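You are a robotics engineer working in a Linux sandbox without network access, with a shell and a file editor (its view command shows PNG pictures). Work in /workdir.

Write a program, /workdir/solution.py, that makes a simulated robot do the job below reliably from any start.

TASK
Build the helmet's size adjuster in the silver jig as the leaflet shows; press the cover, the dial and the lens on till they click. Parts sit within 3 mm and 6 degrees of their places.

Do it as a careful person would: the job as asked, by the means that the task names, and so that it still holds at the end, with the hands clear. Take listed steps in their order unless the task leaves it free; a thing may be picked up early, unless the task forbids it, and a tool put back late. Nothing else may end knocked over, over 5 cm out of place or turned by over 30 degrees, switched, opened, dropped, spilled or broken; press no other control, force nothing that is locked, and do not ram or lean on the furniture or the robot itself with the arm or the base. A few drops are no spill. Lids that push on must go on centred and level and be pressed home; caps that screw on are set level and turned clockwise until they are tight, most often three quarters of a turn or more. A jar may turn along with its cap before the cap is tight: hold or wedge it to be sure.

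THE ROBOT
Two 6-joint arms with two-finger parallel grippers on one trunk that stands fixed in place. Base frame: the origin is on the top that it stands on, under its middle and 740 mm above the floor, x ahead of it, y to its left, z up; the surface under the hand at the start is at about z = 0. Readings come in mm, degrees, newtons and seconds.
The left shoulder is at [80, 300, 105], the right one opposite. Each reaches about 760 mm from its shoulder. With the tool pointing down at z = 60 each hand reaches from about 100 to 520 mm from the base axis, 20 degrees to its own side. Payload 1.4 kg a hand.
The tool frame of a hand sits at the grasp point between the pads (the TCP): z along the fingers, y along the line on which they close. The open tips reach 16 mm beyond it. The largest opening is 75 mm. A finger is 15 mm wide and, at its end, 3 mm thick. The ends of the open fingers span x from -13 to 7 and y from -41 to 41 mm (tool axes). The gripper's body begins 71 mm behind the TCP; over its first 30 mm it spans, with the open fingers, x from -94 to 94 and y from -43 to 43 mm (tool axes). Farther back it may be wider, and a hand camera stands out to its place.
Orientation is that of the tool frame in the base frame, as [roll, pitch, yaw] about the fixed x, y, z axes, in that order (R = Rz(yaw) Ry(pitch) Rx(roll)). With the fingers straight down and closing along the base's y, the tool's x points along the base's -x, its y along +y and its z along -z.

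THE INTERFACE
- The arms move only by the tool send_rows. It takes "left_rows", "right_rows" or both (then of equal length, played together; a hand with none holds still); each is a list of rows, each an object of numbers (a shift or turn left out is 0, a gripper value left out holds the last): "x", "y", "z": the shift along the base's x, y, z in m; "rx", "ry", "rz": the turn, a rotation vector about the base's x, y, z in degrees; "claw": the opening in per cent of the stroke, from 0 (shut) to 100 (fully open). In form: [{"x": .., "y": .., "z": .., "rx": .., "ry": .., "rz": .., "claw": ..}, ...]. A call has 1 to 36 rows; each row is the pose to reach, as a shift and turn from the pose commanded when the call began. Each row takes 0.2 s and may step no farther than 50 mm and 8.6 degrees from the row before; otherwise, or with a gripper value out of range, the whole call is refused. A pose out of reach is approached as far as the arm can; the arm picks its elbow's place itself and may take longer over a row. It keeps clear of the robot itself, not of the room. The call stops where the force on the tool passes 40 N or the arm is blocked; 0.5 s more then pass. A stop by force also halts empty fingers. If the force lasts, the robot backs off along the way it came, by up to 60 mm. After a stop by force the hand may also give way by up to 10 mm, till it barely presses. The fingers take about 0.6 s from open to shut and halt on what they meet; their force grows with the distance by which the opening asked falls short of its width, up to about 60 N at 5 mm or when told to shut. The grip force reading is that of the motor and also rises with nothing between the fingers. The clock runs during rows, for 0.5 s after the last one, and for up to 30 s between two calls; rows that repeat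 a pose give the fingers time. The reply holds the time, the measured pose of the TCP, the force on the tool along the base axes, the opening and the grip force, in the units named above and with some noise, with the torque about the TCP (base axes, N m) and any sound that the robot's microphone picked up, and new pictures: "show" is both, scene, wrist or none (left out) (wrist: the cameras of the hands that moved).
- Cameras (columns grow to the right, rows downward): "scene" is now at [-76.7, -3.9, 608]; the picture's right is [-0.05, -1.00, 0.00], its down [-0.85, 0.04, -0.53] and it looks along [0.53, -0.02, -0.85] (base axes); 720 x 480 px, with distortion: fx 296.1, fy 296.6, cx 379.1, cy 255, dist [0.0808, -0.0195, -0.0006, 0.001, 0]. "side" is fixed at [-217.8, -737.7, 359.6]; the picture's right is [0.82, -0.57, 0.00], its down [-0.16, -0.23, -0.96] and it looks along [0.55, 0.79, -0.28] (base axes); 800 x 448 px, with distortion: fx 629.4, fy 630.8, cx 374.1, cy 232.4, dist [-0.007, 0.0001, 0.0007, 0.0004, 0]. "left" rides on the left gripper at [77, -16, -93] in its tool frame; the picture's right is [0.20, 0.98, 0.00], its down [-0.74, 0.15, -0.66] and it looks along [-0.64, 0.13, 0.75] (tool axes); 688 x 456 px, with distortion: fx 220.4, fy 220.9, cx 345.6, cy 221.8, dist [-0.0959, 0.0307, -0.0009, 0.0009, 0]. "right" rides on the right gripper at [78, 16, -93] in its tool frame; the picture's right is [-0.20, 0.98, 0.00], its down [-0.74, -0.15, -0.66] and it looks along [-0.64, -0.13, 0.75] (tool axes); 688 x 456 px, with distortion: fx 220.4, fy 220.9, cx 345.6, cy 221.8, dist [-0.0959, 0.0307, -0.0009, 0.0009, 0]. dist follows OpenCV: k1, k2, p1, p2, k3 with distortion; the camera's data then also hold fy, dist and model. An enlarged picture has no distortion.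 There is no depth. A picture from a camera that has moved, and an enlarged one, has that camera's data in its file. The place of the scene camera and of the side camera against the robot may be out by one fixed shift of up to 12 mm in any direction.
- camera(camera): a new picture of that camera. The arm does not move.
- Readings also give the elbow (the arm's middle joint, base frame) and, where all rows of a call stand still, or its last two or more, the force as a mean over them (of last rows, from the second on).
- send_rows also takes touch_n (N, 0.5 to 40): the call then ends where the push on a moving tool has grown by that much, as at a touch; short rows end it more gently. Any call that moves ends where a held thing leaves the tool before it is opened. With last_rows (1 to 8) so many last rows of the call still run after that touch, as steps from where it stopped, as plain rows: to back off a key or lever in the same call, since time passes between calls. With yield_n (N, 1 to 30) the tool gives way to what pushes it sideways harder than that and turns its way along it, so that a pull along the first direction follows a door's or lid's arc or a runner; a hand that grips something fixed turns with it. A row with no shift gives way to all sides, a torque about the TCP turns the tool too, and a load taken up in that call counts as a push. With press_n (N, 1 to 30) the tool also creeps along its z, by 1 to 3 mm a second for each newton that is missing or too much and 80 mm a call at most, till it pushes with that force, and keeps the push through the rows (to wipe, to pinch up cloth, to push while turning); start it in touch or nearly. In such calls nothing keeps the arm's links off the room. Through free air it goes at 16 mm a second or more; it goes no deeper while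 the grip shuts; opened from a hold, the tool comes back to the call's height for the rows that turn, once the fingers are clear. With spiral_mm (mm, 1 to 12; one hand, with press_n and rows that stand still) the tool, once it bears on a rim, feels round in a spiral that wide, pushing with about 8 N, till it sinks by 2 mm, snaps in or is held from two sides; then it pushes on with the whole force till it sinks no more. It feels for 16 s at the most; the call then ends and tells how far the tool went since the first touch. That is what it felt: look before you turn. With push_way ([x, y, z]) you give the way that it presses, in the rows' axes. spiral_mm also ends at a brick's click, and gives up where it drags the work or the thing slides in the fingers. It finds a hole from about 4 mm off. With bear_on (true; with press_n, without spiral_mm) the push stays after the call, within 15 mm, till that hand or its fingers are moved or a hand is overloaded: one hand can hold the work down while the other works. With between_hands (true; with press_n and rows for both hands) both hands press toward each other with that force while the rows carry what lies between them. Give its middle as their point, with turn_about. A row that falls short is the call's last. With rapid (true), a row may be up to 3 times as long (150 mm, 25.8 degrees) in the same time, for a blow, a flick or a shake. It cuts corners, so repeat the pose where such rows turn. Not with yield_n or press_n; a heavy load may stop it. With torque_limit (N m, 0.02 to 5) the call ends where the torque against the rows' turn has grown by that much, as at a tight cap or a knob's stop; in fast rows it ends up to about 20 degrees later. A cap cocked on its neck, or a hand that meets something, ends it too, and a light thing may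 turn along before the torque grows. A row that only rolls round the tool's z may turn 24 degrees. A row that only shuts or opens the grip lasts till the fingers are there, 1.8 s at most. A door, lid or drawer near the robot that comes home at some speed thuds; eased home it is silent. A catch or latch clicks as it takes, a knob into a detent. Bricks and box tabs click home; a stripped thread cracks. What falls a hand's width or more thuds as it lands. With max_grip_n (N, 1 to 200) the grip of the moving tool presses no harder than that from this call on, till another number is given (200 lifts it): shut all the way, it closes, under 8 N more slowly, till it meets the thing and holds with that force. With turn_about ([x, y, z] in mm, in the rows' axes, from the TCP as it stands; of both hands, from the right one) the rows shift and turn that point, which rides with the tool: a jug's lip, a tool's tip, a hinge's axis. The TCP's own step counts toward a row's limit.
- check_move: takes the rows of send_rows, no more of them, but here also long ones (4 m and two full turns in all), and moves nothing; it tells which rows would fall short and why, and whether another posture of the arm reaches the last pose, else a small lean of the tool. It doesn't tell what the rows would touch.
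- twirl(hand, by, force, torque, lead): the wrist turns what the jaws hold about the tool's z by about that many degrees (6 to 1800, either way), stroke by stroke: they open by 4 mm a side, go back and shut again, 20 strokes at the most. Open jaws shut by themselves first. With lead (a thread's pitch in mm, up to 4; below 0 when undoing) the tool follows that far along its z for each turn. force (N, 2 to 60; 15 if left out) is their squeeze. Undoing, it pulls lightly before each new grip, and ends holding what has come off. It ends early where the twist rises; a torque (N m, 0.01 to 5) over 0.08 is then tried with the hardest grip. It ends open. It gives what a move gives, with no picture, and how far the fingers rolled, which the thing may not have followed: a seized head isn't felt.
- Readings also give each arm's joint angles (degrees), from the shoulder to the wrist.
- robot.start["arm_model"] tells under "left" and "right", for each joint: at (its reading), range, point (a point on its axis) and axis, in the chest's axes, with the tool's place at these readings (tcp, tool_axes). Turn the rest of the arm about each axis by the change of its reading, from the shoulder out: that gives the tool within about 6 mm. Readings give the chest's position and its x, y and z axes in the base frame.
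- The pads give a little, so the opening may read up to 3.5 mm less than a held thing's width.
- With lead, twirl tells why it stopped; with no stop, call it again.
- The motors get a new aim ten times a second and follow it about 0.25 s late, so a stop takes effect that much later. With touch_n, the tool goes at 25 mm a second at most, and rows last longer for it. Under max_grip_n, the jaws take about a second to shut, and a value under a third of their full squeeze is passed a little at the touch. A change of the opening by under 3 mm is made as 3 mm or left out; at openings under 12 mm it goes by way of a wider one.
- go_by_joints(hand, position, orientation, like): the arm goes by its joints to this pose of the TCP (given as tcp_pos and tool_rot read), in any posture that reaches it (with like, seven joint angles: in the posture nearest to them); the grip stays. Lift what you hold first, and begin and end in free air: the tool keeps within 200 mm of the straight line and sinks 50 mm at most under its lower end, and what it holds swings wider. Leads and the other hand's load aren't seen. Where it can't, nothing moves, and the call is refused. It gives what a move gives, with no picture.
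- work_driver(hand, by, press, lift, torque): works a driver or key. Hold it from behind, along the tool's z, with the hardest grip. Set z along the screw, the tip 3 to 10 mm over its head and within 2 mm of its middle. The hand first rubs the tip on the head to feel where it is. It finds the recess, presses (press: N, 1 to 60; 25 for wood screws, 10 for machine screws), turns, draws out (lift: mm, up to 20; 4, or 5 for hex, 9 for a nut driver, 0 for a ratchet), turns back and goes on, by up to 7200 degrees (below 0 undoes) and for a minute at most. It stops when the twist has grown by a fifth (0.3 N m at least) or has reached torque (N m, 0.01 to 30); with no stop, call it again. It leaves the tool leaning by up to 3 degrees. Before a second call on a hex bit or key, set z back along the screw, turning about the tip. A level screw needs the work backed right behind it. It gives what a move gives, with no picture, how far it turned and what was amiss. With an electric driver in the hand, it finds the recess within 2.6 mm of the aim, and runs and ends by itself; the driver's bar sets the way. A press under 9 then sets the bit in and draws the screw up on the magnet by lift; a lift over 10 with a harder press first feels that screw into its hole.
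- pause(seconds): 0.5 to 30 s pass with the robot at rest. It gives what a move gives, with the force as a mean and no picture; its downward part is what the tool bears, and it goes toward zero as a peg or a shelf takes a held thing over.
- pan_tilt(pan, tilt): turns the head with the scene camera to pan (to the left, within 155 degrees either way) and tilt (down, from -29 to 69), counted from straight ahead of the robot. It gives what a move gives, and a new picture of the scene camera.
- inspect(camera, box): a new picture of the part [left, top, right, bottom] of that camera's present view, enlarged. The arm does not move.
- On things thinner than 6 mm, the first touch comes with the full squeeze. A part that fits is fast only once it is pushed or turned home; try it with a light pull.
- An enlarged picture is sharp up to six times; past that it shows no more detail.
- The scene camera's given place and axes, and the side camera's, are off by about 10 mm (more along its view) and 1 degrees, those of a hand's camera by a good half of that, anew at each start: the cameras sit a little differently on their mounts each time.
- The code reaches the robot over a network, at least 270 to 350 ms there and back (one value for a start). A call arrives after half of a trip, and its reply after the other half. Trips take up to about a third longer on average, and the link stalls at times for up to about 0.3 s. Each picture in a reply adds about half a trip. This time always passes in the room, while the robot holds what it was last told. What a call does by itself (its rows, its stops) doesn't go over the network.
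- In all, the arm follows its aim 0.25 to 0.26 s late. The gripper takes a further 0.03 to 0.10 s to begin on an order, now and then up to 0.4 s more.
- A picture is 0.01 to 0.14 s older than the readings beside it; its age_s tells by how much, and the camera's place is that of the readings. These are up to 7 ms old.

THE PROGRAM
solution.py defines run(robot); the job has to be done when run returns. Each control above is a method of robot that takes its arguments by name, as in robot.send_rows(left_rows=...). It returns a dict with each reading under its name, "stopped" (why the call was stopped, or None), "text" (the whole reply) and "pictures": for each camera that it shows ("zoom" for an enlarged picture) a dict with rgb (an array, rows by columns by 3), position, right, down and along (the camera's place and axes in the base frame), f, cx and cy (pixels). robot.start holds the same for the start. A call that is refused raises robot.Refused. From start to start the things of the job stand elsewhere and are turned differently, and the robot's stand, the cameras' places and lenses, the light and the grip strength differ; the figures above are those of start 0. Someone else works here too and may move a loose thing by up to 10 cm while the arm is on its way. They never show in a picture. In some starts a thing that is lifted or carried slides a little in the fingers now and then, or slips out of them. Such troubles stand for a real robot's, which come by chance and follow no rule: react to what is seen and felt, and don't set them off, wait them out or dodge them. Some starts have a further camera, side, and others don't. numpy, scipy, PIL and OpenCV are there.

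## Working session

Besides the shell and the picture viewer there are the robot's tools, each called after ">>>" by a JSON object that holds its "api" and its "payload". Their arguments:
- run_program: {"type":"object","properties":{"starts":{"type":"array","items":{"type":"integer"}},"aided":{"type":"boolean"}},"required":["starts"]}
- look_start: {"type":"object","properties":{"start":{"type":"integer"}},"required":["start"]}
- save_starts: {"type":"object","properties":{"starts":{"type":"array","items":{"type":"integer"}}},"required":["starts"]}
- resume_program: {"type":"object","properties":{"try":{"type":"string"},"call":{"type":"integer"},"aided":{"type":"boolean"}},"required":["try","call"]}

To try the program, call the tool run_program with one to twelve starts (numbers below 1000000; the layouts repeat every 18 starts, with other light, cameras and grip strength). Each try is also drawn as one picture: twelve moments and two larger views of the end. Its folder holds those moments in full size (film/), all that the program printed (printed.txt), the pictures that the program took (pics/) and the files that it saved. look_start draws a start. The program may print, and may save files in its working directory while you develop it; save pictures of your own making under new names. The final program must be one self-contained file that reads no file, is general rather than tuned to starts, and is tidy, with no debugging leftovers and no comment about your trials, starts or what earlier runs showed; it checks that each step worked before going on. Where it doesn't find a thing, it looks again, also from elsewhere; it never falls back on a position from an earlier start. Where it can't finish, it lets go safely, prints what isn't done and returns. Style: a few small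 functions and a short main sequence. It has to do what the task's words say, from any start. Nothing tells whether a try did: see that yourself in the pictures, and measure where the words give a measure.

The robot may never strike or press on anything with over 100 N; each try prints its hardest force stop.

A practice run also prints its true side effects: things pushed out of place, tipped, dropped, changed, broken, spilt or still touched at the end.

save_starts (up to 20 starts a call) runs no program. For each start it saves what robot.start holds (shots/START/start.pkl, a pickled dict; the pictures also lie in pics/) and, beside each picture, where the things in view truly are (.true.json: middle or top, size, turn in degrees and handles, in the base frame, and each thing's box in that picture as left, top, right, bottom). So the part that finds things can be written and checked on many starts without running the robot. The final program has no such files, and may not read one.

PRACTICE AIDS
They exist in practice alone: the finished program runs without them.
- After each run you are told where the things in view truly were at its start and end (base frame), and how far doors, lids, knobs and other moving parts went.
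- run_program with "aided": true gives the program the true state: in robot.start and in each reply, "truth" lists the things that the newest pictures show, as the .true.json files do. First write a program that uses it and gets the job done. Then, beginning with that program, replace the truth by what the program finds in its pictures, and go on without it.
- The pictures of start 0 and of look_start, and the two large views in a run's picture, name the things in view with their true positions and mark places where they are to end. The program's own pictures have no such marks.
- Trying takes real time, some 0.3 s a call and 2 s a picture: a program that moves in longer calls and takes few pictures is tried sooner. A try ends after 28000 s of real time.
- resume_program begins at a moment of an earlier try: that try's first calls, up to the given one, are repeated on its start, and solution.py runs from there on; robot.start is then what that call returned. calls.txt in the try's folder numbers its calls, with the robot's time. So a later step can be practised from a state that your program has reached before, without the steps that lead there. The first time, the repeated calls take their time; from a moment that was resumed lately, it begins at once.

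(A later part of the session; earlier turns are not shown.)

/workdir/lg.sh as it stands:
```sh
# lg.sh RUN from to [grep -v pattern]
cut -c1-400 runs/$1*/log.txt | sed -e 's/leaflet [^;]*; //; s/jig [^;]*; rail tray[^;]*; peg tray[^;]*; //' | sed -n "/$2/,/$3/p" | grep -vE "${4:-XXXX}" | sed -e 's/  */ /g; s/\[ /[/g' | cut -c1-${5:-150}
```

```bash
cd /workdir && cat src/f_plan.py && cat src/d_arm.py
```

```text
# ---------------------------------------------------------------- choosing grasps, places and routes

GAP = 11.0       # the open fingers are this much wider than a part
REGRASP = 30.0   # the cost of setting a part down to take it anew; costs are about degrees of tilt


@dataclass
class Grasp:
    arm: Arm = None
    tool: np.ndarray = None  # the tool's pose in the part's frame
    cost: float = math.inf
    blocker: Part = None     # what has to be moved first


@functools.cache
def hand_points(shut, opening):
    """Points on the fingers, all along their stroke, and on the gripper's body; and the room that each needs."""
    profile = [(5.6, 16), (0, 16), (-5.2, 16), (-10.7, 10.4), (-16, 4.8), (-27, -7), (-38, -20), (-50, -32),
               (5.6, 8), (5.6, 0), (5.6, -10), (5.6, -30), (5.6, -52), (-8, 3), (-14, -10)]
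    fingers = [(x, k * y, z) for x, z in profile for k in (-1, 1)
               for y in np.linspace(shut / 2 + 1, opening / 2 + np.interp(-z, (-16, 10.7, 53), (2.8, 7.6, 25.2)), 3)]
    body = list(itertools.product(spaced(94, 14), spaced(43, 15), [-71]))
    body += itertools.product((-94, 0, 94), (-43, 43), [-105])
    return np.array(fingers + body), np.r_[np.zeros(len(fingers)), np.full(len(body), 12.0)]


def grasp_of(part, yaw, tilt):
    """The tool's pose in the frame of a part; a hand that takes it from the side reaches past its axis."""
    R, lift = downward(yaw, tilt), 5.5 * abs(math.sin(math.radians(tilt)))
    x, z, _ = part.grip
    return backed(pose(R, (x, 0, z + lift) - R @ FINGERTIP), -np.interp(abs(tilt), (60, LYING), (0, 3.5)))


def lean_of(T):
    """How far a tool pose leans from pointing straight down."""
    return 180 - tilt_of(T)


def strain(arm, T, *others):
    """How awkward a tool pose is for an arm, which also has to reach the other poses."""
    slack = arm.slack(T, *others)
    if slack < 1.5:
        return math.inf
    _, radius, _, _, _, roll = arm.posture(T)
    return max(0, 10 - slack) + 12 * max(0, 3.5 - slack) + 0.02 * abs(roll) + 0.02 * abs(radius - 300)


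class Planner:
    def __init__(self, arms, stand, things):
        self.arms, self.stand, self.things = arms, stand, things

    def others(self, part, loose=False):
        return [thing for thing in self.things if thing is not part and thing.pose is not None
                and (not loose or isinstance(thing, Part) and not thing.fitted)]

    def room(self, arm, T, part, opening, load=()):
        """How near the arm and a load (points, tool frame) come to anything but the part, and to what."""
        points, margins = hand_points(part.grip[2] if part else 0, opening)
        bones = arm.bones(T)
        limbs = np.linspace(bones[1:-1], bones[2:], 4).reshape(-1, 3)
        points = np.vstack([apply(T, np.vstack([points, *load])) + (0, 0, 3), limbs])
        margins = np.r_[margins, np.zeros(len(points) - len(margins) - len(limbs)), np.full(len(limbs), 50)]
        gaps = [((thing.distance(points) - margins).min(), thing) for thing in self.others(part)]
        return min(gaps + [((points[:, 2] - margins).min(), None)], key=FIRST)

    def crowding(self, arm, T, part):
        """The cost of a tight fit for the open hand, and the loose part to be moved first, if there is one."""
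        room, thing = self.room(arm, T, part, part.grip[2] + GAP)
        if room < 0.5 and thing in self.others(part, loose=True):
            return 25, thing
        return 7 * max(0, 4 - room) if room > -15 else math.inf, None

    def in_the_way(self, part, T, margin):
        """A loose part that would come within margin of this one, on its way up from T."""
        points = np.vstack([apply(raised(T, height), part.shape.skin(4)) for height in (5, 10, 15)])
        return next((thing for thing in self.others(part, loose=True) if thing.distance(points).min() < margin), None)

    def seating(self, arm, part, hold, jig):
        """Cost and pose for putting a part, held in this way, into the jig; and the part in the way of the hand."""
        goals = [jig @ part.seat @ upright((0, 0, 0), turn) for turn in part.turns]
        lean, off_centre = lean_of(inv(hold)), abs(apply(inv(hold), FINGERTIP)[0] - part.grip[0])
        costs = [(strain(arm, T, raised(T, part.entry + 22)), goal) for goal in goals for T in [goal @ inv(hold)]]
        cost, goal = min(costs, key=FIRST)
        if lean > 21 or off_centre > 15 or cost == math.inf:
            return math.inf, None, None
        crowding, blocker = self.crowding(arm, goal @ inv(hold), part)
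        return (cost + lean + crowding if crowding < 28 else math.inf), goal, blocker

    def grasps(self, part, place, jig):
        """Every kind of grasp for a part that lies at a place, with the cost of what follows the pick."""
        tilts = (60, -60, LYING, -LYING) if toppled(place) else (0, 8, -8, 16, -16, 24, -24, 28, -28, 32, -32, 40)
        for arm, yaw, tilt in itertools.product(self.arms, (0,) if len(part.turns) > 1 else (0, 180), tilts):
            tool, regrasp = grasp_of(part, yaw, tilt), REGRASP + abs(tilt) + 60 * (abs(tilt) > 70)
            cost, _, blocker = self.seating(arm, part, inv(tool), jig)
            yield Grasp(arm, tool, cost, blocker) if cost < regrasp + 25 * bool(blocker) else Grasp(arm, tool, regrasp)
            yield from (Grasp(arm, moved(tool, (offset, 0, 0)), regrasp + 15) for offset in part.offsets)

    def best_pick(self, part, place, grasps):
        """The cheapest of these grasps, at any of its turns, for a part that lies at a place."""
        options, best = [], Grasp()
        for grasp, turn in itertools.product(grasps, part.turns):
            arm, tool = grasp.arm, upright((0, 0, 0), turn) @ grasp.tool
            T = place @ tool
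            cost = grasp.cost + 0.3 * lean_of(T) + strain(arm, T, backed(T, 40), raised(T, 22))
            cost += sum(25 for other, tried in part.attempts if other is arm and norm(gap(tried, T)) < 25)
            if not any(other is arm and norm(gap(tried, T)) < 7 for other, tried in part.barred):
                options.append(replace(grasp, tool=tool, cost=cost))
        for grasp in sorted(options, key=COST):
            if grasp.cost < best.cost:
                crowding, neighbour = self.crowding(grasp.arm, place @ grasp.tool, part)
                grasp = replace(grasp, cost=grasp.cost + crowding, blocker=neighbour or grasp.blocker)
                best = min(best, grasp, key=COST)
        return best

    def pick(self, part, jig):
        best = self.best_pick(part, part.pose, self.grasps(part, part.pose, jig))
        if best.cost == math.inf:
            raise Trouble(f"the {part.name} is out of reach")
        return best

    def spot(self, arm, part, hold, jig):
        """A free place on the bench for a part held in this way, from which it can well be taken further.
        A part that is held aslant is put down leaning, one that is held from the side is put down lying."""
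        slant = lean_of(inv(hold))
        lean = rot(unit(np.cross(inv(hold)[:3, 2], (0, 0, -1))), slant if slant > 70 else np.clip(slant - 39, 0, 20))
        grasps = list(self.grasps(part, pose(lean), jig))
        least = min(map(COST, grasps))
        grasps = [replace(grasp, cost=grasp.cost - least) for grasp in grasps if grasp.cost < least + 25]
        here, outline, options = arm.pose()[:2, 3], part.shape.skin(5), []
        due = next(thing for thing in self.things if isinstance(thing, Part) and not thing.fitted)
        for x, y in itertools.product(range(130, 470, 30), range(-420, 421, 30)):
            if min(thing.distance(np.array([(x, y, 2.0)])).min() for thing in self.others(part)) > 32:
                way = 0.02 * norm(here - (x, y)) + 0.02 * norm(jig[:2, 3] - (x, y))
                way += 0.3 * max(0, 180 - norm(due.pose[:2, 3] - (x, y))) * (due is not part)
                for yaw in range(0, 360, 20):
                    goal = upright((x, y, 0), yaw) @ pose(lean, (0, 0, -(outline @ lean[2]).min()))
                    options.append((way + strain(arm, goal @ inv(hold), raised(goal @ inv(hold), 40)), yaw, goal))
        best, onward = (math.inf, None), {}
        for cost, yaw, goal in sorted(options, key=FIRST):
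            if cost >= best[0]:
                break
            key = (*goal[:2, 3], 0 if part.round and not toppled(goal) else yaw)
            if key not in onward:
                room = min(thing.distance(apply(goal, outline) + (0, 0, 1)).min() for thing in self.others(part))
                onward[key] = 0.5 * max(0, 35 - room) + 10 * max(0, 15 - room)
                if cost + onward[key] < best[0]:
                    onward[key] += min(60, self.best_pick(part, at_rest(goal), grasps).cost)
            if cost + onward[key] < best[0]:
                cost += onward[key] + self.crowding(arm, raised(goal @ inv(hold), 2), part)[0]
                best = min(best, (cost, goal), key=FIRST)
        if best[1] is None:
            raise Trouble(f"there is no free place for the {part.name}")
        return best[1]

    def lookouts(self, arm, place):
        """Tool poses from which the hand's camera looks down on a place, the handiest first."""
        options = [(strain(arm, T) + 0.1 * back + 0.2 * abs(side), T)
                   for yaw, back, side in itertools.product(range(0, 360, 30), range(0, 250, 60), (0, -70, 70))
                   for T in [pose(downward(yaw), place * (1, 1, 0) + rot("z", yaw) @ (-back, side, 95))]]
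        for cost, T in sorted(options, key=FIRST):
            if cost < math.inf and -arm.sign * arm.posture(T)[0] < 70 and self.room(arm, T, None, 75)[0] > 30:
                yield T

    def routes(self, arm, goal, least, part=None, hold=None):
        """Tool poses up, across and down to the goal: the lowest roomy ways first, then those with the least room.
        A load that would catch under an arm's shoulder is lifted aslant."""
        load = [] if hold is None else [apply(hold, part.shape.skin(12))]
        start, tight = arm.pose(), []
        cornered = any(self.stand.distance(apply(arm.lifted(start, 90), points)).min() < 22 for points in load)
        for radius, height in itertools.product((None, 300, 230, 190), (55, 80, 105, 135)):
            ends = [arm.lifted(T, height, radius) for T in (start, goal)]
            ways = [start if cornered else arm.lifted(start, height), *ends, arm.lifted(goal, height)]
            across = [T for A, B in zip(ways, ways[1:]) for T in arm.between(A, B)]
            room = min([self.room(arm, T, part if load else None, 50, load)[0] if arm.slack(T) > 0 else -50
                        for T in across], default=math.inf)
            poses = arm.between(start, ways[0], 0.6) + across + arm.between(ways[-1], goal, 0.6)
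            if room > 22:
                self.route_room = room  #DEV
                yield poses
            elif room > least:
                tight.append((room, poses))
        for self.route_room, poses in sorted(tight, key=FIRST, reverse=True): yield poses  #DEV
        return  #DEV
        yield from map(SECOND, sorted(tight, key=FIRST, reverse=True))


# ---------------------------------------------------------------- the arms

FLIP = np.diag([-1.0, 1.0, -1.0])
WRIST_TO_TCP = np.array([44.0, 0.0, 166.3])
UPPER_ARM, FOREARM, FOREARM_BEND = 264.0, 252.2, 13.8
JOINT_RANGE = np.array([(-145, -85, 31.5, -87, -85, -117), (145, 115, 172, 87, 85, 117)])
FINGERTIP = np.array([0.0, 0.0, 16.0])


class Trouble(Exception):
    """A step did not work out."""


class NoWay(Trouble):
    """An arm can't get to a pose; it hasn't moved."""


def downward(yaw=0.0, tilt=0.0):
    """The tool pointing down; tilt leans the fingers away from the hand's camera."""
    return rot("z", yaw) @ rot("y", -tilt) @ FLIP


class Camera:
    def __init__(self, robot, name):
        self.robot, self.name = robot, name
        self.lens = robot.start["pictures"][name]

    @staticmethod
    def pose_of(picture):
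        axes = Rotation.from_matrix(np.c_[picture["right"], picture["down"], picture["along"]])
        return pose(axes.as_matrix(), picture["position"])

    def enlarge(self, points):
        """A picture of the part of the view that holds these points, given in the camera's frame."""
        lens, size = self.lens, np.array(self.lens["rgb"].shape[1::-1])
        flat = np.clip(points[:, :2] / np.maximum(points[:, 2:], 1), -1.6, 1.6)
        K = np.array([[lens["f"], 0, lens["cx"]], [0, lens["fy"], lens["cy"]], [0, 0, 1]])
        pixels = cv2.projectPoints(np.c_[flat, np.ones(len(flat))], np.zeros(3), np.zeros(3), K,
                                   np.array(lens["dist"]))[0][:, 0].clip(0, size)
        extent = size * np.clip((np.ptp(pixels, axis=0) / size).max(), 1 / 6, 1)
        corner = np.clip((pixels.min(axis=0) + pixels.max(axis=0) - extent) / 2, 0, size - extent)
        box = [int(v) for v in np.r_[corner, corner + extent]]
        return self.robot.inspect(camera=self.name, box=box)["pictures"]["zoom"]

    def panorama(self):
        """One sharp picture of the whole bench, pieced together from enlarged ones that are brought to one exposure."""
        f, left, top, width, height = 950.0, -1.02, -0.44, 0.68, 0.48
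        rgb = np.zeros((int(2 * height * f), int(3 * width * f), 3), np.float32)
        for u, v in itertools.product(left + width * np.array([1, 0, 2]), (top + height, top)):
            tile = self.enlarge(np.array(rect(u - 0.02, u + width + 0.02, v - 0.01, v + height + 0.01, 1)))
            k = f / tile["f"]
            shift = np.array([[k, 0, -left * f - k * tile["cx"]], [0, k, -top * f - k * tile["cy"]]])
            piece = cv2.warpAffine(tile["rgb"], shift, rgb.shape[1::-1], flags=cv2.INTER_CUBIC) + np.float32(1)
            covered = cv2.warpAffine(np.ones_like(tile["rgb"][..., 0]), shift, rgb.shape[1::-1])
            covered = cv2.erode(covered, np.ones((7, 7), np.uint8)) > 0
            shared = covered & (rgb[..., 0] > 0)
            gain = np.median(rgb[shared] / piece[shared], axis=0) if shared.any() else 1
            rgb[covered & ~shared] = gain * piece[covered & ~shared]
        return View({"rgb": rgb, "f": f, "cx": -left * f, "cy": -top * f}, self.pose_of(tile))


class Arm:
    """One arm. Its poses are where the hand truly is: the readings, corrected by what its camera has seen."""

    def __init__(self, robot, side):
        self.robot, self.side, self.sign = robot, side, 1 if side == "left" else -1
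        self.shoulder = np.array([60.0, 300.0 * self.sign, 105.0])
        self.camera = Camera(robot, side)
        self.reply, self.error = robot.start, np.zeros(6)
        self.clicked = self.oriented = False
        self.mount = inv(self.reading()) @ Camera.pose_of(self.camera.lens)

    def posture(self, T):
        """Swing, radius and height of the wrist, and pitch, lean and roll of the hand, for a tool pose."""
        x, y, z = apply(T, -WRIST_TO_TCP) - self.shoulder
        swing = math.degrees(math.atan2(y, x))
        M = rot("z", -swing) @ T[:3, :3] @ FLIP
        angles = math.atan2(M[0, 2], M[2, 2]), math.asin(np.clip(-M[1, 2], -1, 1)), math.atan2(M[1, 0], M[1, 1])
        return np.r_[swing, math.hypot(x, y), z, np.degrees(angles)]

    def tool(self, posture):
        swing, radius, height, pitch, lean, roll = posture
        R = rot("z", swing) @ rot("y", pitch) @ rot("x", lean) @ rot("z", roll) @ FLIP
        return pose(R, self.shoulder + rot("z", swing) @ [radius, 0, height] + R @ WRIST_TO_TCP)

    def joints(self, T):
        """The six joint angles for a tool pose, with the wrist's radius and the hand's pitch."""
        swing, radius, height, pitch, lean, roll = self.posture(T) - self.error
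        u, v = radius - 20 + 74 * math.sin(math.radians(pitch)), height + 74 * math.cos(math.radians(pitch))
        span = min(max(math.hypot(u, v), 50), UPPER_ARM + FOREARM - 1)
        shoulder = math.degrees(math.atan2(u, v) - math.acos((UPPER_ARM ** 2 + span ** 2 - FOREARM ** 2)
                                                             / (2 * UPPER_ARM * span)))
        elbow = FOREARM_BEND + math.degrees(math.acos((span ** 2 - UPPER_ARM ** 2 - FOREARM ** 2)
                                                      / (2 * UPPER_ARM * FOREARM)))
        return np.array([swing, shoulder, elbow, pitch + 180 - shoulder - elbow, lean, roll]), radius, pitch

    def slack(self, *poses):
        """How far, in degrees, the arm stays from its joints' limits and its own foot; below 0 out of reach."""
        slacks = []
        for joints, radius, pitch in map(self.joints, poses):
            lean, roll = joints[4] * np.sign(joints[5]), abs(joints[5])
            least_radius = max(145 + 1.5 * pitch + 0.5 * lean + 0.35 * max(0, 70 - roll),
                               207 + 0.6 * pitch - 1.4 * roll)
            slacks += [*(joints - JOINT_RANGE[0]), *(JOINT_RANGE[1] - joints), (radius - least_radius) / 3]
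        return min(slacks)

    def bones(self, T):
        """Shoulder, elbow, both wrist joints and the back of the gripper, for a tool pose."""
        (swing, shoulder, *_), _, pitch = self.joints(T)
        turn, wrist = rot("z", swing), apply(T, -WRIST_TO_TCP)
        root = self.shoulder + turn @ (20, 0, 0)
        return np.array([root, root + turn @ rot("y", shoulder) @ (0, 0, UPPER_ARM),
                         wrist + turn @ rot("y", pitch) @ (0, 0, 74), wrist, apply(T, (-44, 0, -110))])

    def bulk(self):
        """The room that the arm takes up now."""
        s, T = Shape(), self.pose()
        bones = self.bones(T)
        for a, b, r in zip(bones, bones[1:], (30, 46, 46, 46)):
            s.beam(a, b, r)
        s.solid(apply(T, rect(-25, 25, -60, 60, 35) + rect(-110, 110, -70, 70, -70) + rect(-110, 110, -70, 70, -120)))
        return s

    def reading(self):
        angles = self.reply[self.side + "_tool_rot"]
        return pose(Rotation.from_euler("xyz", angles, degrees=True).as_matrix(), self.reply[self.side + "_tcp_pos"])

    def pose(self):
        return self.tool(self.posture(self.reading()) + self.error)

    def opening(self):
        return self.reply[self.side + "_opening"]

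    def load(self):
        """How hard the hand bears down."""
        return self.reply[self.side + "_ft_force"][2]

    def correct(self, seen, known):
        """Take in that a thing whose pose is known was seen at another pose."""
        self.error = self.posture(known @ inv(seen) @ self.pose()) - self.posture(self.reading())

    def look(self, points, screens=()):
        T = self.pose()
        picture = self.camera.enlarge(apply(inv(T @ self.mount), points))
        return View(picture, T @ self.mount, [(finger_shape(self.opening()), T, 0.7), *screens])

    def calibrate(self):
        """Find how the camera sits on the hand, from a picture of the open fingers."""
        picture = self.camera.enlarge(apply(inv(self.mount), around([(0, -40, 0), (0, 40, 0)], 25)))
        T, share = locate(finger_shape(self.opening()), View(picture, self.mount), np.eye(4), 25,
                          (7, 7, 7, 0.6, 0.6, 0.6))
        log("  calibrate", self.side, "%.2f" % share, gap(np.eye(4), T))  #DEV
        if share < 0.7:
            raise Trouble(f"the {self.side} hand's fingers don't show clearly")
        self.mount = inv(T) @ self.mount

    def lifted(self, T, height, radius=None):
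        """T raised to at least this height, with the wrist at this radius or as far in as the reach asks for."""
        posture = self.posture(raised(T, max(0, height - T[2, 3])))
        posture[1] = radius or posture[1]
        while self.slack(self.tool(posture)) < 2 and posture[1] > 250:
            posture[1] -= 5
        return self.tool(posture)

    def between(self, A, B, pace=1.0):
        """Tool poses from A to B, a row apart."""
        a, b = self.posture(A), self.posture(B)
        probes = [self.tool(a + (b - a) * k / 8) for k in range(9)]
        steps = np.array([gap(P, Q) for P, Q in zip(probes, probes[1:])]).reshape(-1, 2, 3)
        n = math.ceil(8 * (np.linalg.norm(steps, axis=2) / (40 * pace, 7.5)).max() - 1e-4)
        return [self.tool(a + (b - a) * k / n) for k in range(1, n + 1)]

    def call(self, control, steps, opening, **options):
        """Hand rows, given as steps from the present pose, to one of the robot's controls."""
        claw = {} if opening is None else {"claw": float(np.clip(opening / 0.755, 0, 100))}
        rows = [dict(zip(("x", "y", "z", "rx", "ry", "rz"), map(float, np.r_[s[:3] / 1000, s[3:]])), **claw)
                for s in steps]
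        try:
            return control(**{self.side + "_rows": rows}, **options)
        except self.robot.Refused as refusal:
            raise Trouble(f"a move was refused ({refusal})")

    def send(self, steps, opening=None, **options):
        """Play rows. Returns why they were stopped, if they were."""
        self.reply = self.call(self.robot.send_rows, steps, opening, **options)
        self.clicked |= "heard: snap" in self.reply["text"]
        return self.reply["stopped"]

    def aims(self, poses):
        return [self.tool(self.posture(T) - self.error) for T in poses]

    def can_follow(self, poses, opening=None):
        """Whether the robot finds the way through these poses within reach and clear of itself."""
        steps = [gap(self.reading(), T) for T in self.aims(poses[::-1 - len(poses) // 36][::-1])]
        for before, step in zip(steps, steps[1:]):
            step[3:] -= 360 * unit(step[3:]) * (norm(step[3:] - before[3:]) > 180)
        text = self.call(self.robot.check_move, steps, opening)["text"]  #DEV
        if "fall short" in text: log("  CHECK", len(steps), self.posture(poses[-1]), text[:260])  #DEV
        return "fall short" not in text  #DEV
        return "fall short" not in self.call(self.robot.check_move, steps, opening)["text"]

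    def follow(self, poses, opening=None, **options):
        aims, start = self.aims(poses), self.reading()
        for k in range(0, len(aims), 35):
            chunk = aims[k:k + 35]
            if self.send([gap(start, T) for T in chunk + chunk[-1:]], opening, **options):
                raise Trouble(f"the {self.side} arm was stopped ({self.reply['stopped']})")
            start = chunk[-1]
            if norm(gap(start, self.reading())) > 40:
                raise Trouble(f"the {self.side} arm was held up")

    def move(self, T, pace=0.4):
        self.follow(self.between(self.pose(), T, pace))

    def settle(self, T, within, height, turn=0.8, tries=7):
        """Go to T and correct till the fingertips are within so many mm of their place, or bear on something."""
        if self.slack(T) < 0.5:
            raise Trouble(f"the {self.side} arm doesn't reach far enough")
        miss = np.zeros(6)
        for _ in range(tries):
            now, before = self.pose(), miss
            miss = np.r_[apply(T, FINGERTIP) - apply(now, FINGERTIP), gap(now, T)[3:]]
            level = norm(miss[3:5]) < 1.0 and abs(miss[5]) < turn
            if level and norm(miss[:2]) < within and abs(miss[2]) < height or self.load() > 6 and miss[2] < 0:
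                return
            overshot = miss[2] * before[2] < 0 and abs(miss[2]) > max(3, abs(before[2]) / 2)
            self.move(raised(moved(now, miss[:3]) if level else T, -0.5 * miss[2] * overshot))
        if norm(gap(self.pose(), T)) > 10:
            raise Trouble(f"the {self.side} arm doesn't get to its place")

    def press(self, force, rows=8):
        self.send([np.zeros(6)] * rows, press_n=force, push_way=[0, 0, -1])

    def wring(self, centre, force):
        """Turn to and fro about the upright through a point, while pressing."""
        turns = [pose(rot("z", a), centre - rot("z", a) @ centre) for a in (5, 10, 13, 7, 0, -7, -13, -10, -5, 0)]
        self.follow([turn @ self.pose() for turn in turns], press_n=force, push_way=[0, 0, -1])

    def ease(self):
        """Take back a push, till the hand barely presses."""
        for _ in range(6):
            if self.load() > 2.5:
                self.send([np.r_[0, 0, 0.7 * self.load() * k, 0, 0, 0] for k in (0.5, 1, 1)])

    def grip(self, opening):
        self.send([np.zeros(6)] * 3, opening)
```

```bash
cd /workdir && cat src/c_shapes.py | sed -n 1,200p; cat ov.py; ls runs/038_start161*/ | head -30
```

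```text
# ---------------------------------------------------------------- the things (mm; x along the length, z up)

def jig_shape(pad=(90.0, 127.0), pad_side=14.0, pad_tops=(14.55, 17.15), pin=115.0, pin_top=24.85):
    s = Shape()
    shoulder, face = rect(-145, 145, -39.8, 39.8, 10.8), rect(-145, 145, -39.8, 39.8, 11.95, inset=1)
    s.stack(rect(-145, 145, -39.8, 39.8, 0), shoulder, face, edges=False)
    s.loop(shoulder)
    s.loop(face)
    for end, top in zip((-1, 1), pad_tops):
        s.stack(*(rect(end * pad[0], end * pad[1], -pad_side, pad_side, z) for z in (12, top)))
        s.pin(2.5, top, pin_top, end * pin)
        for side in (-1, 1):
            s.circle(3.84, 12.1, end * 135, side * 30)
            for x0, x1, y0 in (29, 38.5, 16.5), (38.5, 45, 13):
                block = end * x0, end * x1, side * y0, side * 23
                s.stack(rect(*block, 12), rect(*block, 16.4), rect(*block, 18, inset=1.5))
    return s


def rail_tray_shape():
    s = Shape(2.0)
    s.stack(*(rect(-85, 85, -57.5, 57.5, z) for z in (0, 4)))
    for x in -49, 29:
        s.stack(*(rect(x - 4, x + 4, -51, 51, z) for z in (4, 12)))
    for x, y in itertools.product((-77, 77), (-50, 50)):
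        s.circle(3.8, 4.5, x, y)
    return s


def peg_tray_shape():
    s = Shape(2.0)
    s.stack(*(rect(-89.5, 89.5, -24, 24, z) for z in (0, 6)))
    for x, r in (-60, 5), (0, 9), (60, 8):
        s.drum(r, 6, 14, x)
        s.circle(r, 6.1, x)
    for x, y in itertools.product((-83, 83), (-18, 18)):
        s.circle(3.8, 6.5, x, y)
    return s


def leaflet_shape(half=209.5, run=0.56, foot=4.6, frame=7.65):
    """The leaning leaflet; its origin is the middle of its front foot."""
    s = Shape(3.0)
    s.solid(rect(-half, half, -2, 191, 0) + rect(-half, half, 263 * run, 191, 265))
    for inset in 0, frame:
        corners = (-1, 120), (-1, inset), (1, inset), (1, 120)
        s.line(*[(k * (half - inset), z * run - 2.5, foot + z) for k, z in corners])
    return s


def stand_shape():
    """The robot's own stand: the mast, and the feet and plates of the arms."""
    s = Shape()
    s.drum(54, 0, 48, limb=False)
    s.drum(45, 48, 110, limb=False)
    s.solid(rect(-35, 20, -22, 22, 110) + rect(-150, -70, -25, 25, 400))
    for k in (-1, 1):
        s.stack(rect(25, 95, k * 200, k * 400, 0), rect(25, 95, k * 200, k * 400, 2), edges=False)
        s.drum(42, 2, 60, 60, k * 300, limb=False)
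        s.drum(62, 60, 140, 60, k * 300, limb=False)
        for a, b in ((25, 208), (25, 270)), ((95, 210), (95, 270)), ((33, 200), (87, 200)):
            s.line((a[0], k * a[1], 2.05), (b[0], k * b[1], 2.05))
        for x, y in itertools.product((40, 80), (210, 250)):
            s.circle(3, 2.05, x, k * y)
    return s


def housing_shape(end=38.0, side=16.1, inner=12.67, floor=2.5, wall=10.77, chamfer=1.0, post=26.0):
    s = Shape()
    s.stack(rect(-end, end, -side, side, 0), rect(-end, end, -side, side, floor), edges=False)
    s.loop(rect(-end, end, -side, side, 0.1))
    s.pin(2.5, floor, post)
    section = [(side, floor), (side, wall - chamfer), (side - chamfer, wall),
               (inner + chamfer, wall), (inner, wall - chamfer), (inner, floor)]
    for k in (-1, 1):
        s.line((k * end, -inner, floor), (k * end, inner, floor))
        ends = [[(x, k * y, z) for y, z in section] for x in (-end, end)]
        s.solid(ends[0] + ends[1])
        for corners in ends + list(zip(*ends))[1:5]:
            s.line(*corners)
    return s


def band_shape(end=75.5, side=11.9, thick=2.5, hole=(-64.7, 3.6), slot=(18.4, 68.6, 8.6),
               block=(-22.9, -3.8, 6.05, 14.1)):
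    s = Shape()
    x0, x1, y = slot
    for piece in (-end, x0, -side, side), (x0, x1, -side, -y), (x0, x1, y, side), (x1, end, -side, side):
        s.stack(rect(*piece, 0), rect(*piece, thick), edges=False)
    for z in (0, thick):
        s.loop(rect(-end, end, -side, side, z))
        s.line((x0, y, z), (x0, -y, z), (x1, -y, z), (x1, y, z))
    s.circle(hole[1], thick, hole[0])
    foot, top = (rect(block[0], block[1], -block[2], block[2], z) for z in (thick, block[3]))
    s.solid(foot + top)
    s.loop(top)
    for column in zip(foot, top):
        s.line(*column)
    return s


def cover_shape(end=37.9, side=19.38, under=7.45, top=9.8, hole=6.6, tab=(25.2, 19.0)):
    s = Shape()
    s.stack(rect(-end, end, -side, side, under), rect(-end, end, -side, side, top))
    s.circle(hole, top)
    for k in (-1, 1):
        s.stack(*(rect(-tab[0], tab[0], k * 16.6, k * tab[1], z) for z in (0, under)))
    return s


def pinion_shape(r=5.8, bore=2.92, top=23.3, chamfer=0.5, root=5.96, tip=7.24, gear=(1.4, 7.45)):
    s = Shape(0.5)
    s.drum(6.6, 0.5, 6.6, limb=False)
    s.drum(r, 9, top - chamfer - 0.1)
    s.bored_top(r, bore, top, chamfer)
    s.teeth(14, root, tip, gear)
    s.limbs.append((0, 0, tip - 0.12, *gear))
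    s.circle(bore + chamfer, 0)
    s.circle(bore, chamfer)
    return s


def ring_shape(root=10.83, tip=12.4, bore=6.35, top=7.0, chamfer=0.5, foot=0.55):
    s = Shape(0.5)
    s.drum(11.4, 1.5, top - 1.5, limb=False)
    s.teeth(20, root, tip, (foot, top - chamfer))
    s.circle(bore + chamfer, top)
    s.circle(bore, top - chamfer)
    return s


def spacer_shape(r=9.5, bore=6.35, top=5.0, chamfer=0.5, foot=0.5):
    s = Shape(0.5)
    s.drum(r, foot, top - chamfer - 0.1)
    s.circle(r, foot)
    s.bored_top(r, bore, top, chamfer)
    return s


def dial_shape(r=17.22, recess=10.98, top=19.0, chamfer=0.6):
    s = Shape(0.7)
    s.drum(17.7, 0, 12, limb=False)
    s.drum(r, 13, top - chamfer - 0.1)
    s.bored_top(r, recess, top, chamfer)
    return s


def board_shape(r=10.39, cell=6.05, top=9.3, lamp=(2.54, 10.8), foot=0.1):
    s = Shape(0.5)
    s.drum(r, foot, top)
    s.drum(lamp[0], top, lamp[1], limb=False)
    for z in foot, cell, top:
        s.circle(r, z)
    s.circle(*lamp)
    return s


def lens_shape(r=14.5, wall=7.8, crown=(13.45, 10.25), foot=0.55):
    s = Shape(0.7)
    s.drum(r, foot, wall)
    s.drum(crown[0] - 3, wall, 11.0, limb=False)
    for radius, z in (r, foot), (r, wall), crown:
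        s.circle(radius, z)
    return s


def sketch(bore, *steps):
    """How a toothed round part looks from afar: smooth steps (radius, bottom, top) and a bore."""
    s = Shape(0.7)
    for r, bottom, top in steps:
        s.drum(r, bottom, top)
        s.circle(r + 0.05, bottom)
        s.circle(r + 0.05, top)
    for z in steps[0][1], steps[-1][2]:
        s.circle(bore, z)
    return s


def finger_shape(opening):
    """Both fingers in the tool frame, with those edges that the hand's camera sees against the background."""
    s = Shape()
    for k in (-1, 1):
        outer_tip, kink, heel, tip, back_tip, bend, back, root = (
            (x, k * (opening / 2 + y), z) for x, y, z in
            [(5.6, 2.83, 16.44), (5.57, 7.58, -10.69), (5.58, 25.24, -53.01), (5.79, -0.54, 15.4),
             (-5.21, -0.06, 15.98), (-16.19, -0.07, 4.79), (-49.9, 2.13, -32.32), (6.03, 3.15, -53.06)])
        s.line(heel, kink, outer_tip, tip, back_tip, bend, back)
        waist = [(x, k * (opening / 2 + y), -10) for x in (5.5, -31) for y in (0.9, 7.5)]
        s.solid(waist + [outer_tip, tip, back_tip, bend, np.add(back_tip, (0, k * 2.8, 0))])
        s.solid(waist + [heel, root, back] + [(-60, k * (opening / 2 + y), -55) for y in (3, 25)])
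    return s
import sys,glob
from mont import mont
# ov.py run cols scale idx...   -> v/a.png
run=sorted(glob.glob('runs/%s*'%sys.argv[1]))[-1]
fs=[f for i in sys.argv[4:] for f in sorted(glob.glob('%s/ov/%03d*.jpg'%(run,int(i))))]
mont('v/a.png',fs,int(sys.argv[2]),float(sys.argv[3]))
calls.txt
film
film.png
log.txt
ov
pics
printed.txt
solution.py
trace.txt
```

```bash
cd /workdir && python ov.py 038_start161 2 0.6 30 31 40 54 && sed -n 1,80p src/e_find.py
```

```text
# ---------------------------------------------------------------- finding things in a picture of the bench

LEANING = LEVEL + tuple(rot(rot("z", a)[0], 22) for a in range(0, 360, 45))
PROPPED = (tuple(rot("y", pitch) for pitch in (0, 6, -6, 12, -12, 17, -17))
           + tuple(rot("y", pitch) @ rot("x", roll) for pitch in (0, 8, -8) for roll in (22, -22, 48, -48)))
TOPPLED = LEVEL + tuple(rot("z", a) @ rot("y", LYING) for a in range(0, 360, 15))


@dataclass(eq=False)
class Thing:
    name: str
    shape: Shape
    colour: tuple = None  # least and greatest hue, saturation and brightness, against the bench top
    edge: float = 0.0     # it shows a straight edge at least this long (0: it is round)
    rests: tuple = LEVEL  # the ways in which it may lie
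    pose: np.ndarray = None
    clarity: float = 0.0  # how well it showed there; from 1 on there is little doubt
    misses: list = field(default_factory=list)  # places where a closer look didn't find it

    def distance(self, points):
        return self.shape.distance(apply(inv(self.pose), points))

    def missed_at(self, T):
        return sum(norm(T[:2, 3] - place[:2]) < 15 for place in self.misses)

    def apart(self, A, B, eye):
        """How far its middle at one pose seems, to an eye, to lie from its middle at another."""
        middle = self.shape.corners().mean(axis=0)
        return norm(np.cross(unit(apply(A, middle) - eye), apply(B, middle) - eye))

    def extent(self, T, margin):
        return around(apply(T, self.shape.corners()), margin)


class Search:
    """Finds things in a view, one after the other; the edges of those found no longer count for the rest."""

    def __init__(self, view, masks):
        self.view, self.masks = view, masks
        self.claimed = np.zeros(view.rgb.shape[:2], np.uint8)
        grid = np.mgrid[:view.size[0]:12, :view.size[1]:12].reshape(2, -1).T
        bench = grid[self.in_range(view.on_level(grid, 0))]
        white = np.median(view.rgb[bench[:, 1], bench[:, 0]], axis=0)
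        self.hsv = cv2.cvtColor(cv2.GaussianBlur(np.float32(view.rgb / white), (0, 0), 1), cv2.COLOR_RGB2HSV)
        self.scale = view.f / np.median(view.project(view.on_level(bench, 0))[1][:, 2])
        grey = np.uint8(np.clip(view.rgb.mean(axis=2) / white.mean() * 160, 0, 255))
        self.segments = cv2.createLineSegmentDetector(cv2.LSD_REFINE_STD, 0.8, 0.6, 0.8).detect(grey)[0]

    def in_sight(self, points):
        eye = self.view.T[:3, 3]
        return ~np.any([shape.hides(apply(inv(T), points + (0, 0, 6)), apply(inv(T), eye), grow)
                        for shape, T, grow in self.masks], axis=0)

    def in_range(self, points):
        return (points[:, 0] > -30) & (points[:, 0] < 670) & (np.abs(points[:, 1]) < 600) & self.in_sight(points)

    def at(self, image, pixels):
        u, v = np.clip(pixels, 0, self.view.size - 1).astype(int).T
        return image[v, u]

    def claim(self, thing):
        points = apply(thing.pose, self.view.visible(thing.shape, thing.pose)[0])
        for pixel in self.view.project(points)[0].astype(int):
            cv2.circle(self.claimed, pixel, 3, 1, -1)
        for _, _, corners in thing.shape.solids:
            hull = cv2.convexHull(np.int32(self.view.project(apply(thing.pose, corners))[0]))
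            cv2.polylines(self.claimed, [hull], True, 1, 5)
        rows, columns = np.nonzero(self.claimed)
        self.view.maps[:, rows // 2 + MAP_BORDER, columns // 2 + MAP_BORDER] = 0

    def likeness(self, thing):
        """For each pixel, the share of its surroundings that has the thing's colour, or else has edges."""
        if thing.colour is None:
            image = cv2.resize(self.view.maps.max(axis=0)[MAP_BORDER:-MAP_BORDER, MAP_BORDER:-MAP_BORDER],
                               self.view.size)
        else:
            hue, low, high = self.hsv[..., 0], *np.reshape(thing.colour, (3, 2)).T
            image = ((hue - low[0]) % 360 <= high[0] - low[0]) & cv2.inRange(self.hsv[..., 1:], low[1:], high[1:]) > 0
```

View /workdir/v/a.png

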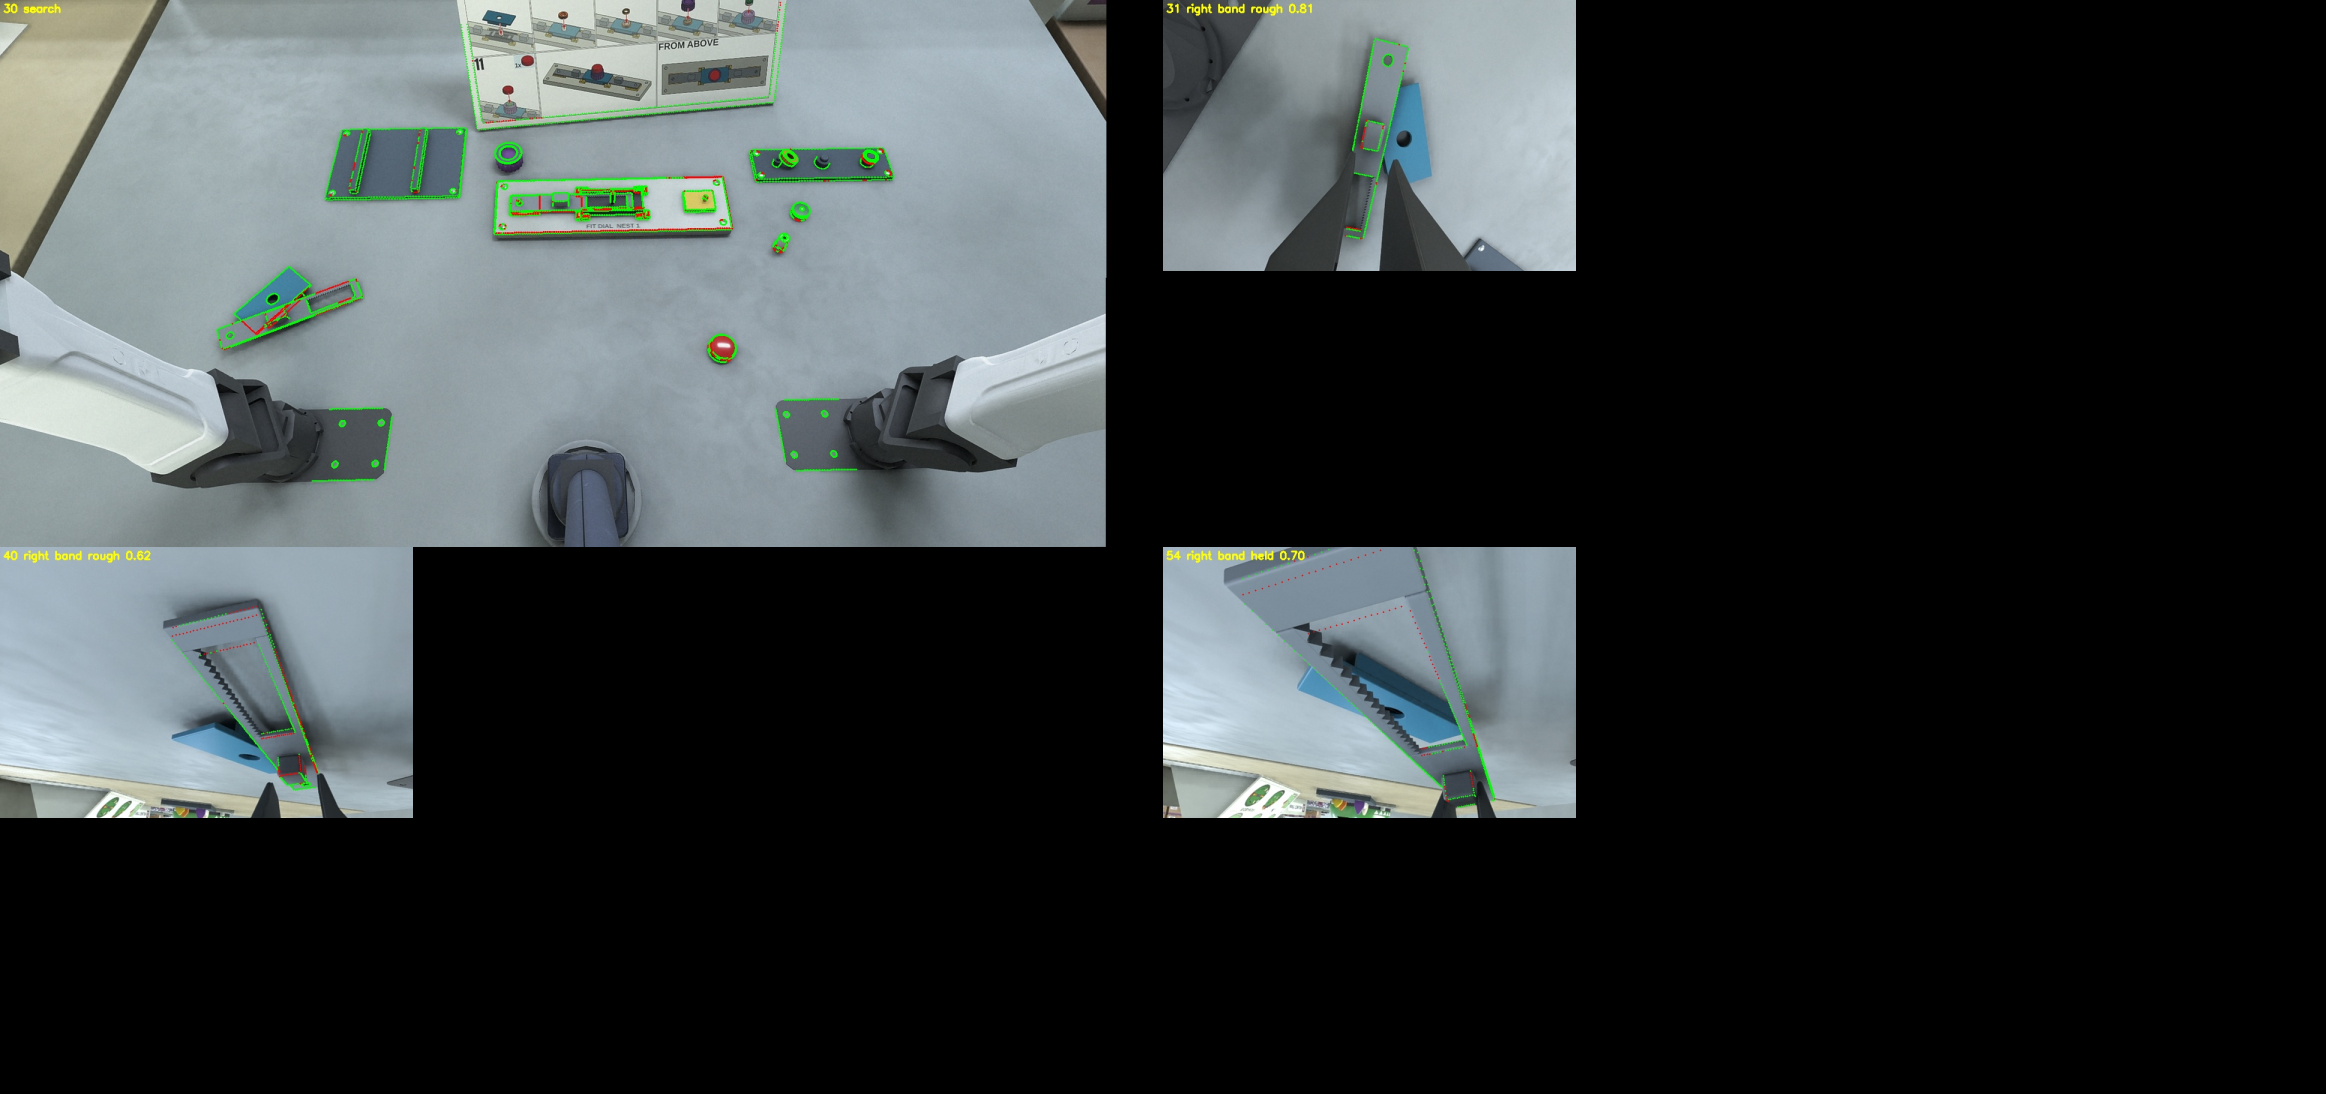

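```bash
cd /workdir && bash lg.sh 038_start153 "== spacer" "== dial" "go room|snapshot|stand" 170 | head -80
```

```text
== spacer t=659
 plan spacer right cost 13 tilt 0 lean 1 x 0 room 3.0 [-16.0 392.9 91.2 0.1 -1.0 -29.3]
 #92 spacer rough 0.83 [2.4 6.8 -2.1 1.3 0.3 6.2] at [407.9 -373.2 10.5] tilt 1
 #93 spacer fine 0.83 [0.1 1.9 0.4 -0.1 -0.1 0.0] at [408.0 -371.3 10.8] tilt 1
 grasp [0.8 -0.5 0.1 0.1 -0.1 -0.2] F [-1.5, 0.5, 0.2] open 29.6
 shut F [-1.6, 1.6, 0.0] open 17.7
 #94 spacer held 0.84 [0.4 -0.2 0.6 -0.4 0.3 -0.0] at [407.5 -371.8 34.5] tilt 2
 seating 11 None
 #95 jig 0.83 [0.9 0.6 -1.3 0.3 0.6 -0.1] at [341.3 -39.3 -1.3] tilt 1
 #96 spacer held 0.82 [-0.1 0.0 0.1 -0.1 -0.1 -0.0] at [338.3 -40.9 54.4] tilt 1
 #97 pinion seated 0.77 [-1.2 1.1 0.0 0.0 0.0 6.0] at [339.8 -40.6 14.5] tilt 0
 #98 jig 0.82 [-0.7 0.1 -0.0 -0.0 0.1 0.0] at [339.7 -39.8 -0.0] tilt 0
 #99 spacer held 0.81 [0.0 -0.0 -0.0 0.0 -0.0 0.0] at [340.9 -40.5 54.3] tilt 1
 #100 pinion seated 0.74 [-0.3 0.0 0.3 -0.0 0.0 -0.0] at [339.6 -40.6 14.8] tilt 0
 probe [0.0 0.0 0.0]
 #101 jig 0.82 [-0.3 0.5 0.2 0.0 -0.0 0.0] at [340.1 -39.4 0.2] tilt 0
 #102 spacer held 0.84 [-0.0 0.0 0.0 0.1 0.0 0.0] at [339.5 -42.0 42.3] tilt 0
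 #103 pinion seated 0.00 [-0.1 0.0 0.3 0.0 0.0 -12.0] at [339.4 -40.5 14.8] tilt 0
 ready [0.4 -0.2 7.7 -0.2 -0.2 0.1] F [-0.7, -0.6, 0.9] open 17.7
 down 4 [1.8 1.4 5.3 0.2 -0.4 -0.2] F [0.4, 0.4, 0.7] open 17.7
 down 0 [1.1 1.2 5.2 0.5 -0.7 -0.1] F [1.8, 1.6, 3.5] open 17.7
 press [0.6 1.3 4.4 0.5 -0.5 0.0] F [-2.0, -2.5, 5.7] open 17.7
 wring [-1.2 1.2 0.5 1.3 -0.2 -0.6] F [-0.9, -1.5, 5.4] open 17.7
 open F [-0.8, -1.2, 0.2] open 29.6
 #104 jig 0.82 [-1.1 -0.2 -0.3 -0.2 0.0 0.3] at [339.3 -40.1 -0.3] tilt 0
 #105 spacer seated 0.30 [2.8 -2.1 0.3 -0.0 -0.0 3.0] at [342.3 -42.7 33.2] tilt 0
 DOUBT spacer
 #106 jig 0.74 [1.8 -0.7 0.7 0.4 0.0 -0.5] at [342.2 -40.6 0.7] tilt 0
 #107 spacer seated 0.30 [2.1 -2.0 0.6 -0.0 0.0 9.0] at [341.6 -42.5 33.4] tilt 0
 DOUBT spacer
 #108 jig 0.69 [0.6 -0.1 1.4 -0.2 -0.4 0.4] at [341.0 -40.0 1.4] tilt 0
 #109 spacer seated 0.39 [-0.5 -0.5 0.6 0.0 -0.0 -12.0] at [339.1 -41.0 33.5] tilt 0
 DOUBT spacer
 #110 jig 0.75 [0.0 -0.5 0.7 -0.3 -0.3 -0.0] at [340.4 -40.4 0.7] tilt 0
 #111 spacer seated 0.36 [0.6 0.1 0.1 0.0 0.0 12.0] at [340.2 -40.4 32.9] tilt 0
 DOUBT spacer
 #112 jig 0.72 [0.3 0.9 -1.3 0.4 0.3 -0.3] at [340.7 -39.0 -1.3] tilt 0
 #113 spacer seated 0.31 [2.8 -2.5 0.6 0.0 -0.0 -9.0] at [342.4 -43.0 33.5] tilt 0
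 DOUBT spacer
TROUBLE the spacer doesn't sit right
 #114 search spacer 0.0; dial 6.0 (164,-125,-0 t0); lamp board 6.5 (265,-26,-0 t0); lens 5.3 (335,-213,-1 t0)
 #115 search spacer 0.0; dial 6.0 (164,-125,-0 t0); lamp board 6.5 (265,-26,-0 t0); lens 5.3 (335,-213,-1 t0)
 #116 scout spacer 0.0 None
 #117 spacer rough 0.83 [0.2 0.0 3.4 18.8 6.1 11.1] at [339.8 -40.5 36.2] tilt 20
 plan spacer right cost 12 tilt 0 lean 20 x 0 room 4.5 [39.4 384.0 118.3 -5.6 18.9 61.1]
 #118 spacer rough 0.84 [-1.5 1.0 0.5 -2.1 3.6 -11.2] at [338.3 -39.5 36.7] tilt 19
 #119 spacer fine 0.85 [-0.2 0.2 -0.2 0.0 0.1 0.0] at [338.0 -39.2 36.6] tilt 19
 grasp [0.6 0.8 -0.2 -0.2 0.4 -0.4] F [-0.8, -0.5, -0.2] open 29.4
 shut F [-1.1, -0.7, -0.7] open 17.5
 #120 spacer held 0.83 [1.0 -0.9 -0.0 0.7 -0.8 -0.4] at [339.5 -40.0 60.2] tilt 19
 seating 10 None
 #121 jig 0.82 [0.3 0.3 -0.4 -0.0 0.1 0.1] at [340.7 -39.6 -0.4] tilt 0
 #122 spacer held 0.83 [-0.0 -0.0 0.0 0.0 -0.1 0.0] at [339.9 -40.7 53.8] tilt 0
 #123 pinion seated 0.78 [1.0 0.7 0.6 -0.0 0.0 6.0] at [340.6 -39.9 15.1] tilt 0
 probe [0.0 0.0 0.0]
 #124 jig 0.82 [-0.8 0.5 0.4 0.0 0.1 0.0] at [339.6 -39.4 0.4] tilt 0
 #125 spacer held 0.84 [0.0 -0.0 -0.1 0.0 0.1 0.0] at [341.2 -40.0 41.8] tilt 0
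 #126 pinion seated 0.00 [-0.1 0.0 0.3 0.0 0.0 -12.0] at [340.4 -39.8 14.8] tilt 0
 ready [-0.0 0.4 7.9 -0.2 -0.3 0.3] F [0.4, -0.3, -0.9] open 17.5
 down 4 [-0.0 0.4 4.3 -0.1 -0.2 0.2] F [-0.7, 0.0, 1.0] open 17.5
 down 0 [0.7 -0.8 1.4 0.0 -0.1 0.0] F [0.1, 0.5, 2.0] open 17.5
 press [0.6 -0.6 0.6 0.1 -0.2 -0.1] F [2.7, 1.8, 6.7] open 17.5
 open F [-1.6, -2.0, 0.4] open 29.6
 #127 jig 0.82 [-0.1 -0.4 0.1 -0.1 0.1 0.1] at [340.3 -40.3 0.1] tilt 0
 #128 spacer seated 0.76 [-0.4 -1.4 0.5 -0.0 -0.0 6.0] at [340.2 -41.3 33.4] tilt 0
== dial t=836
```

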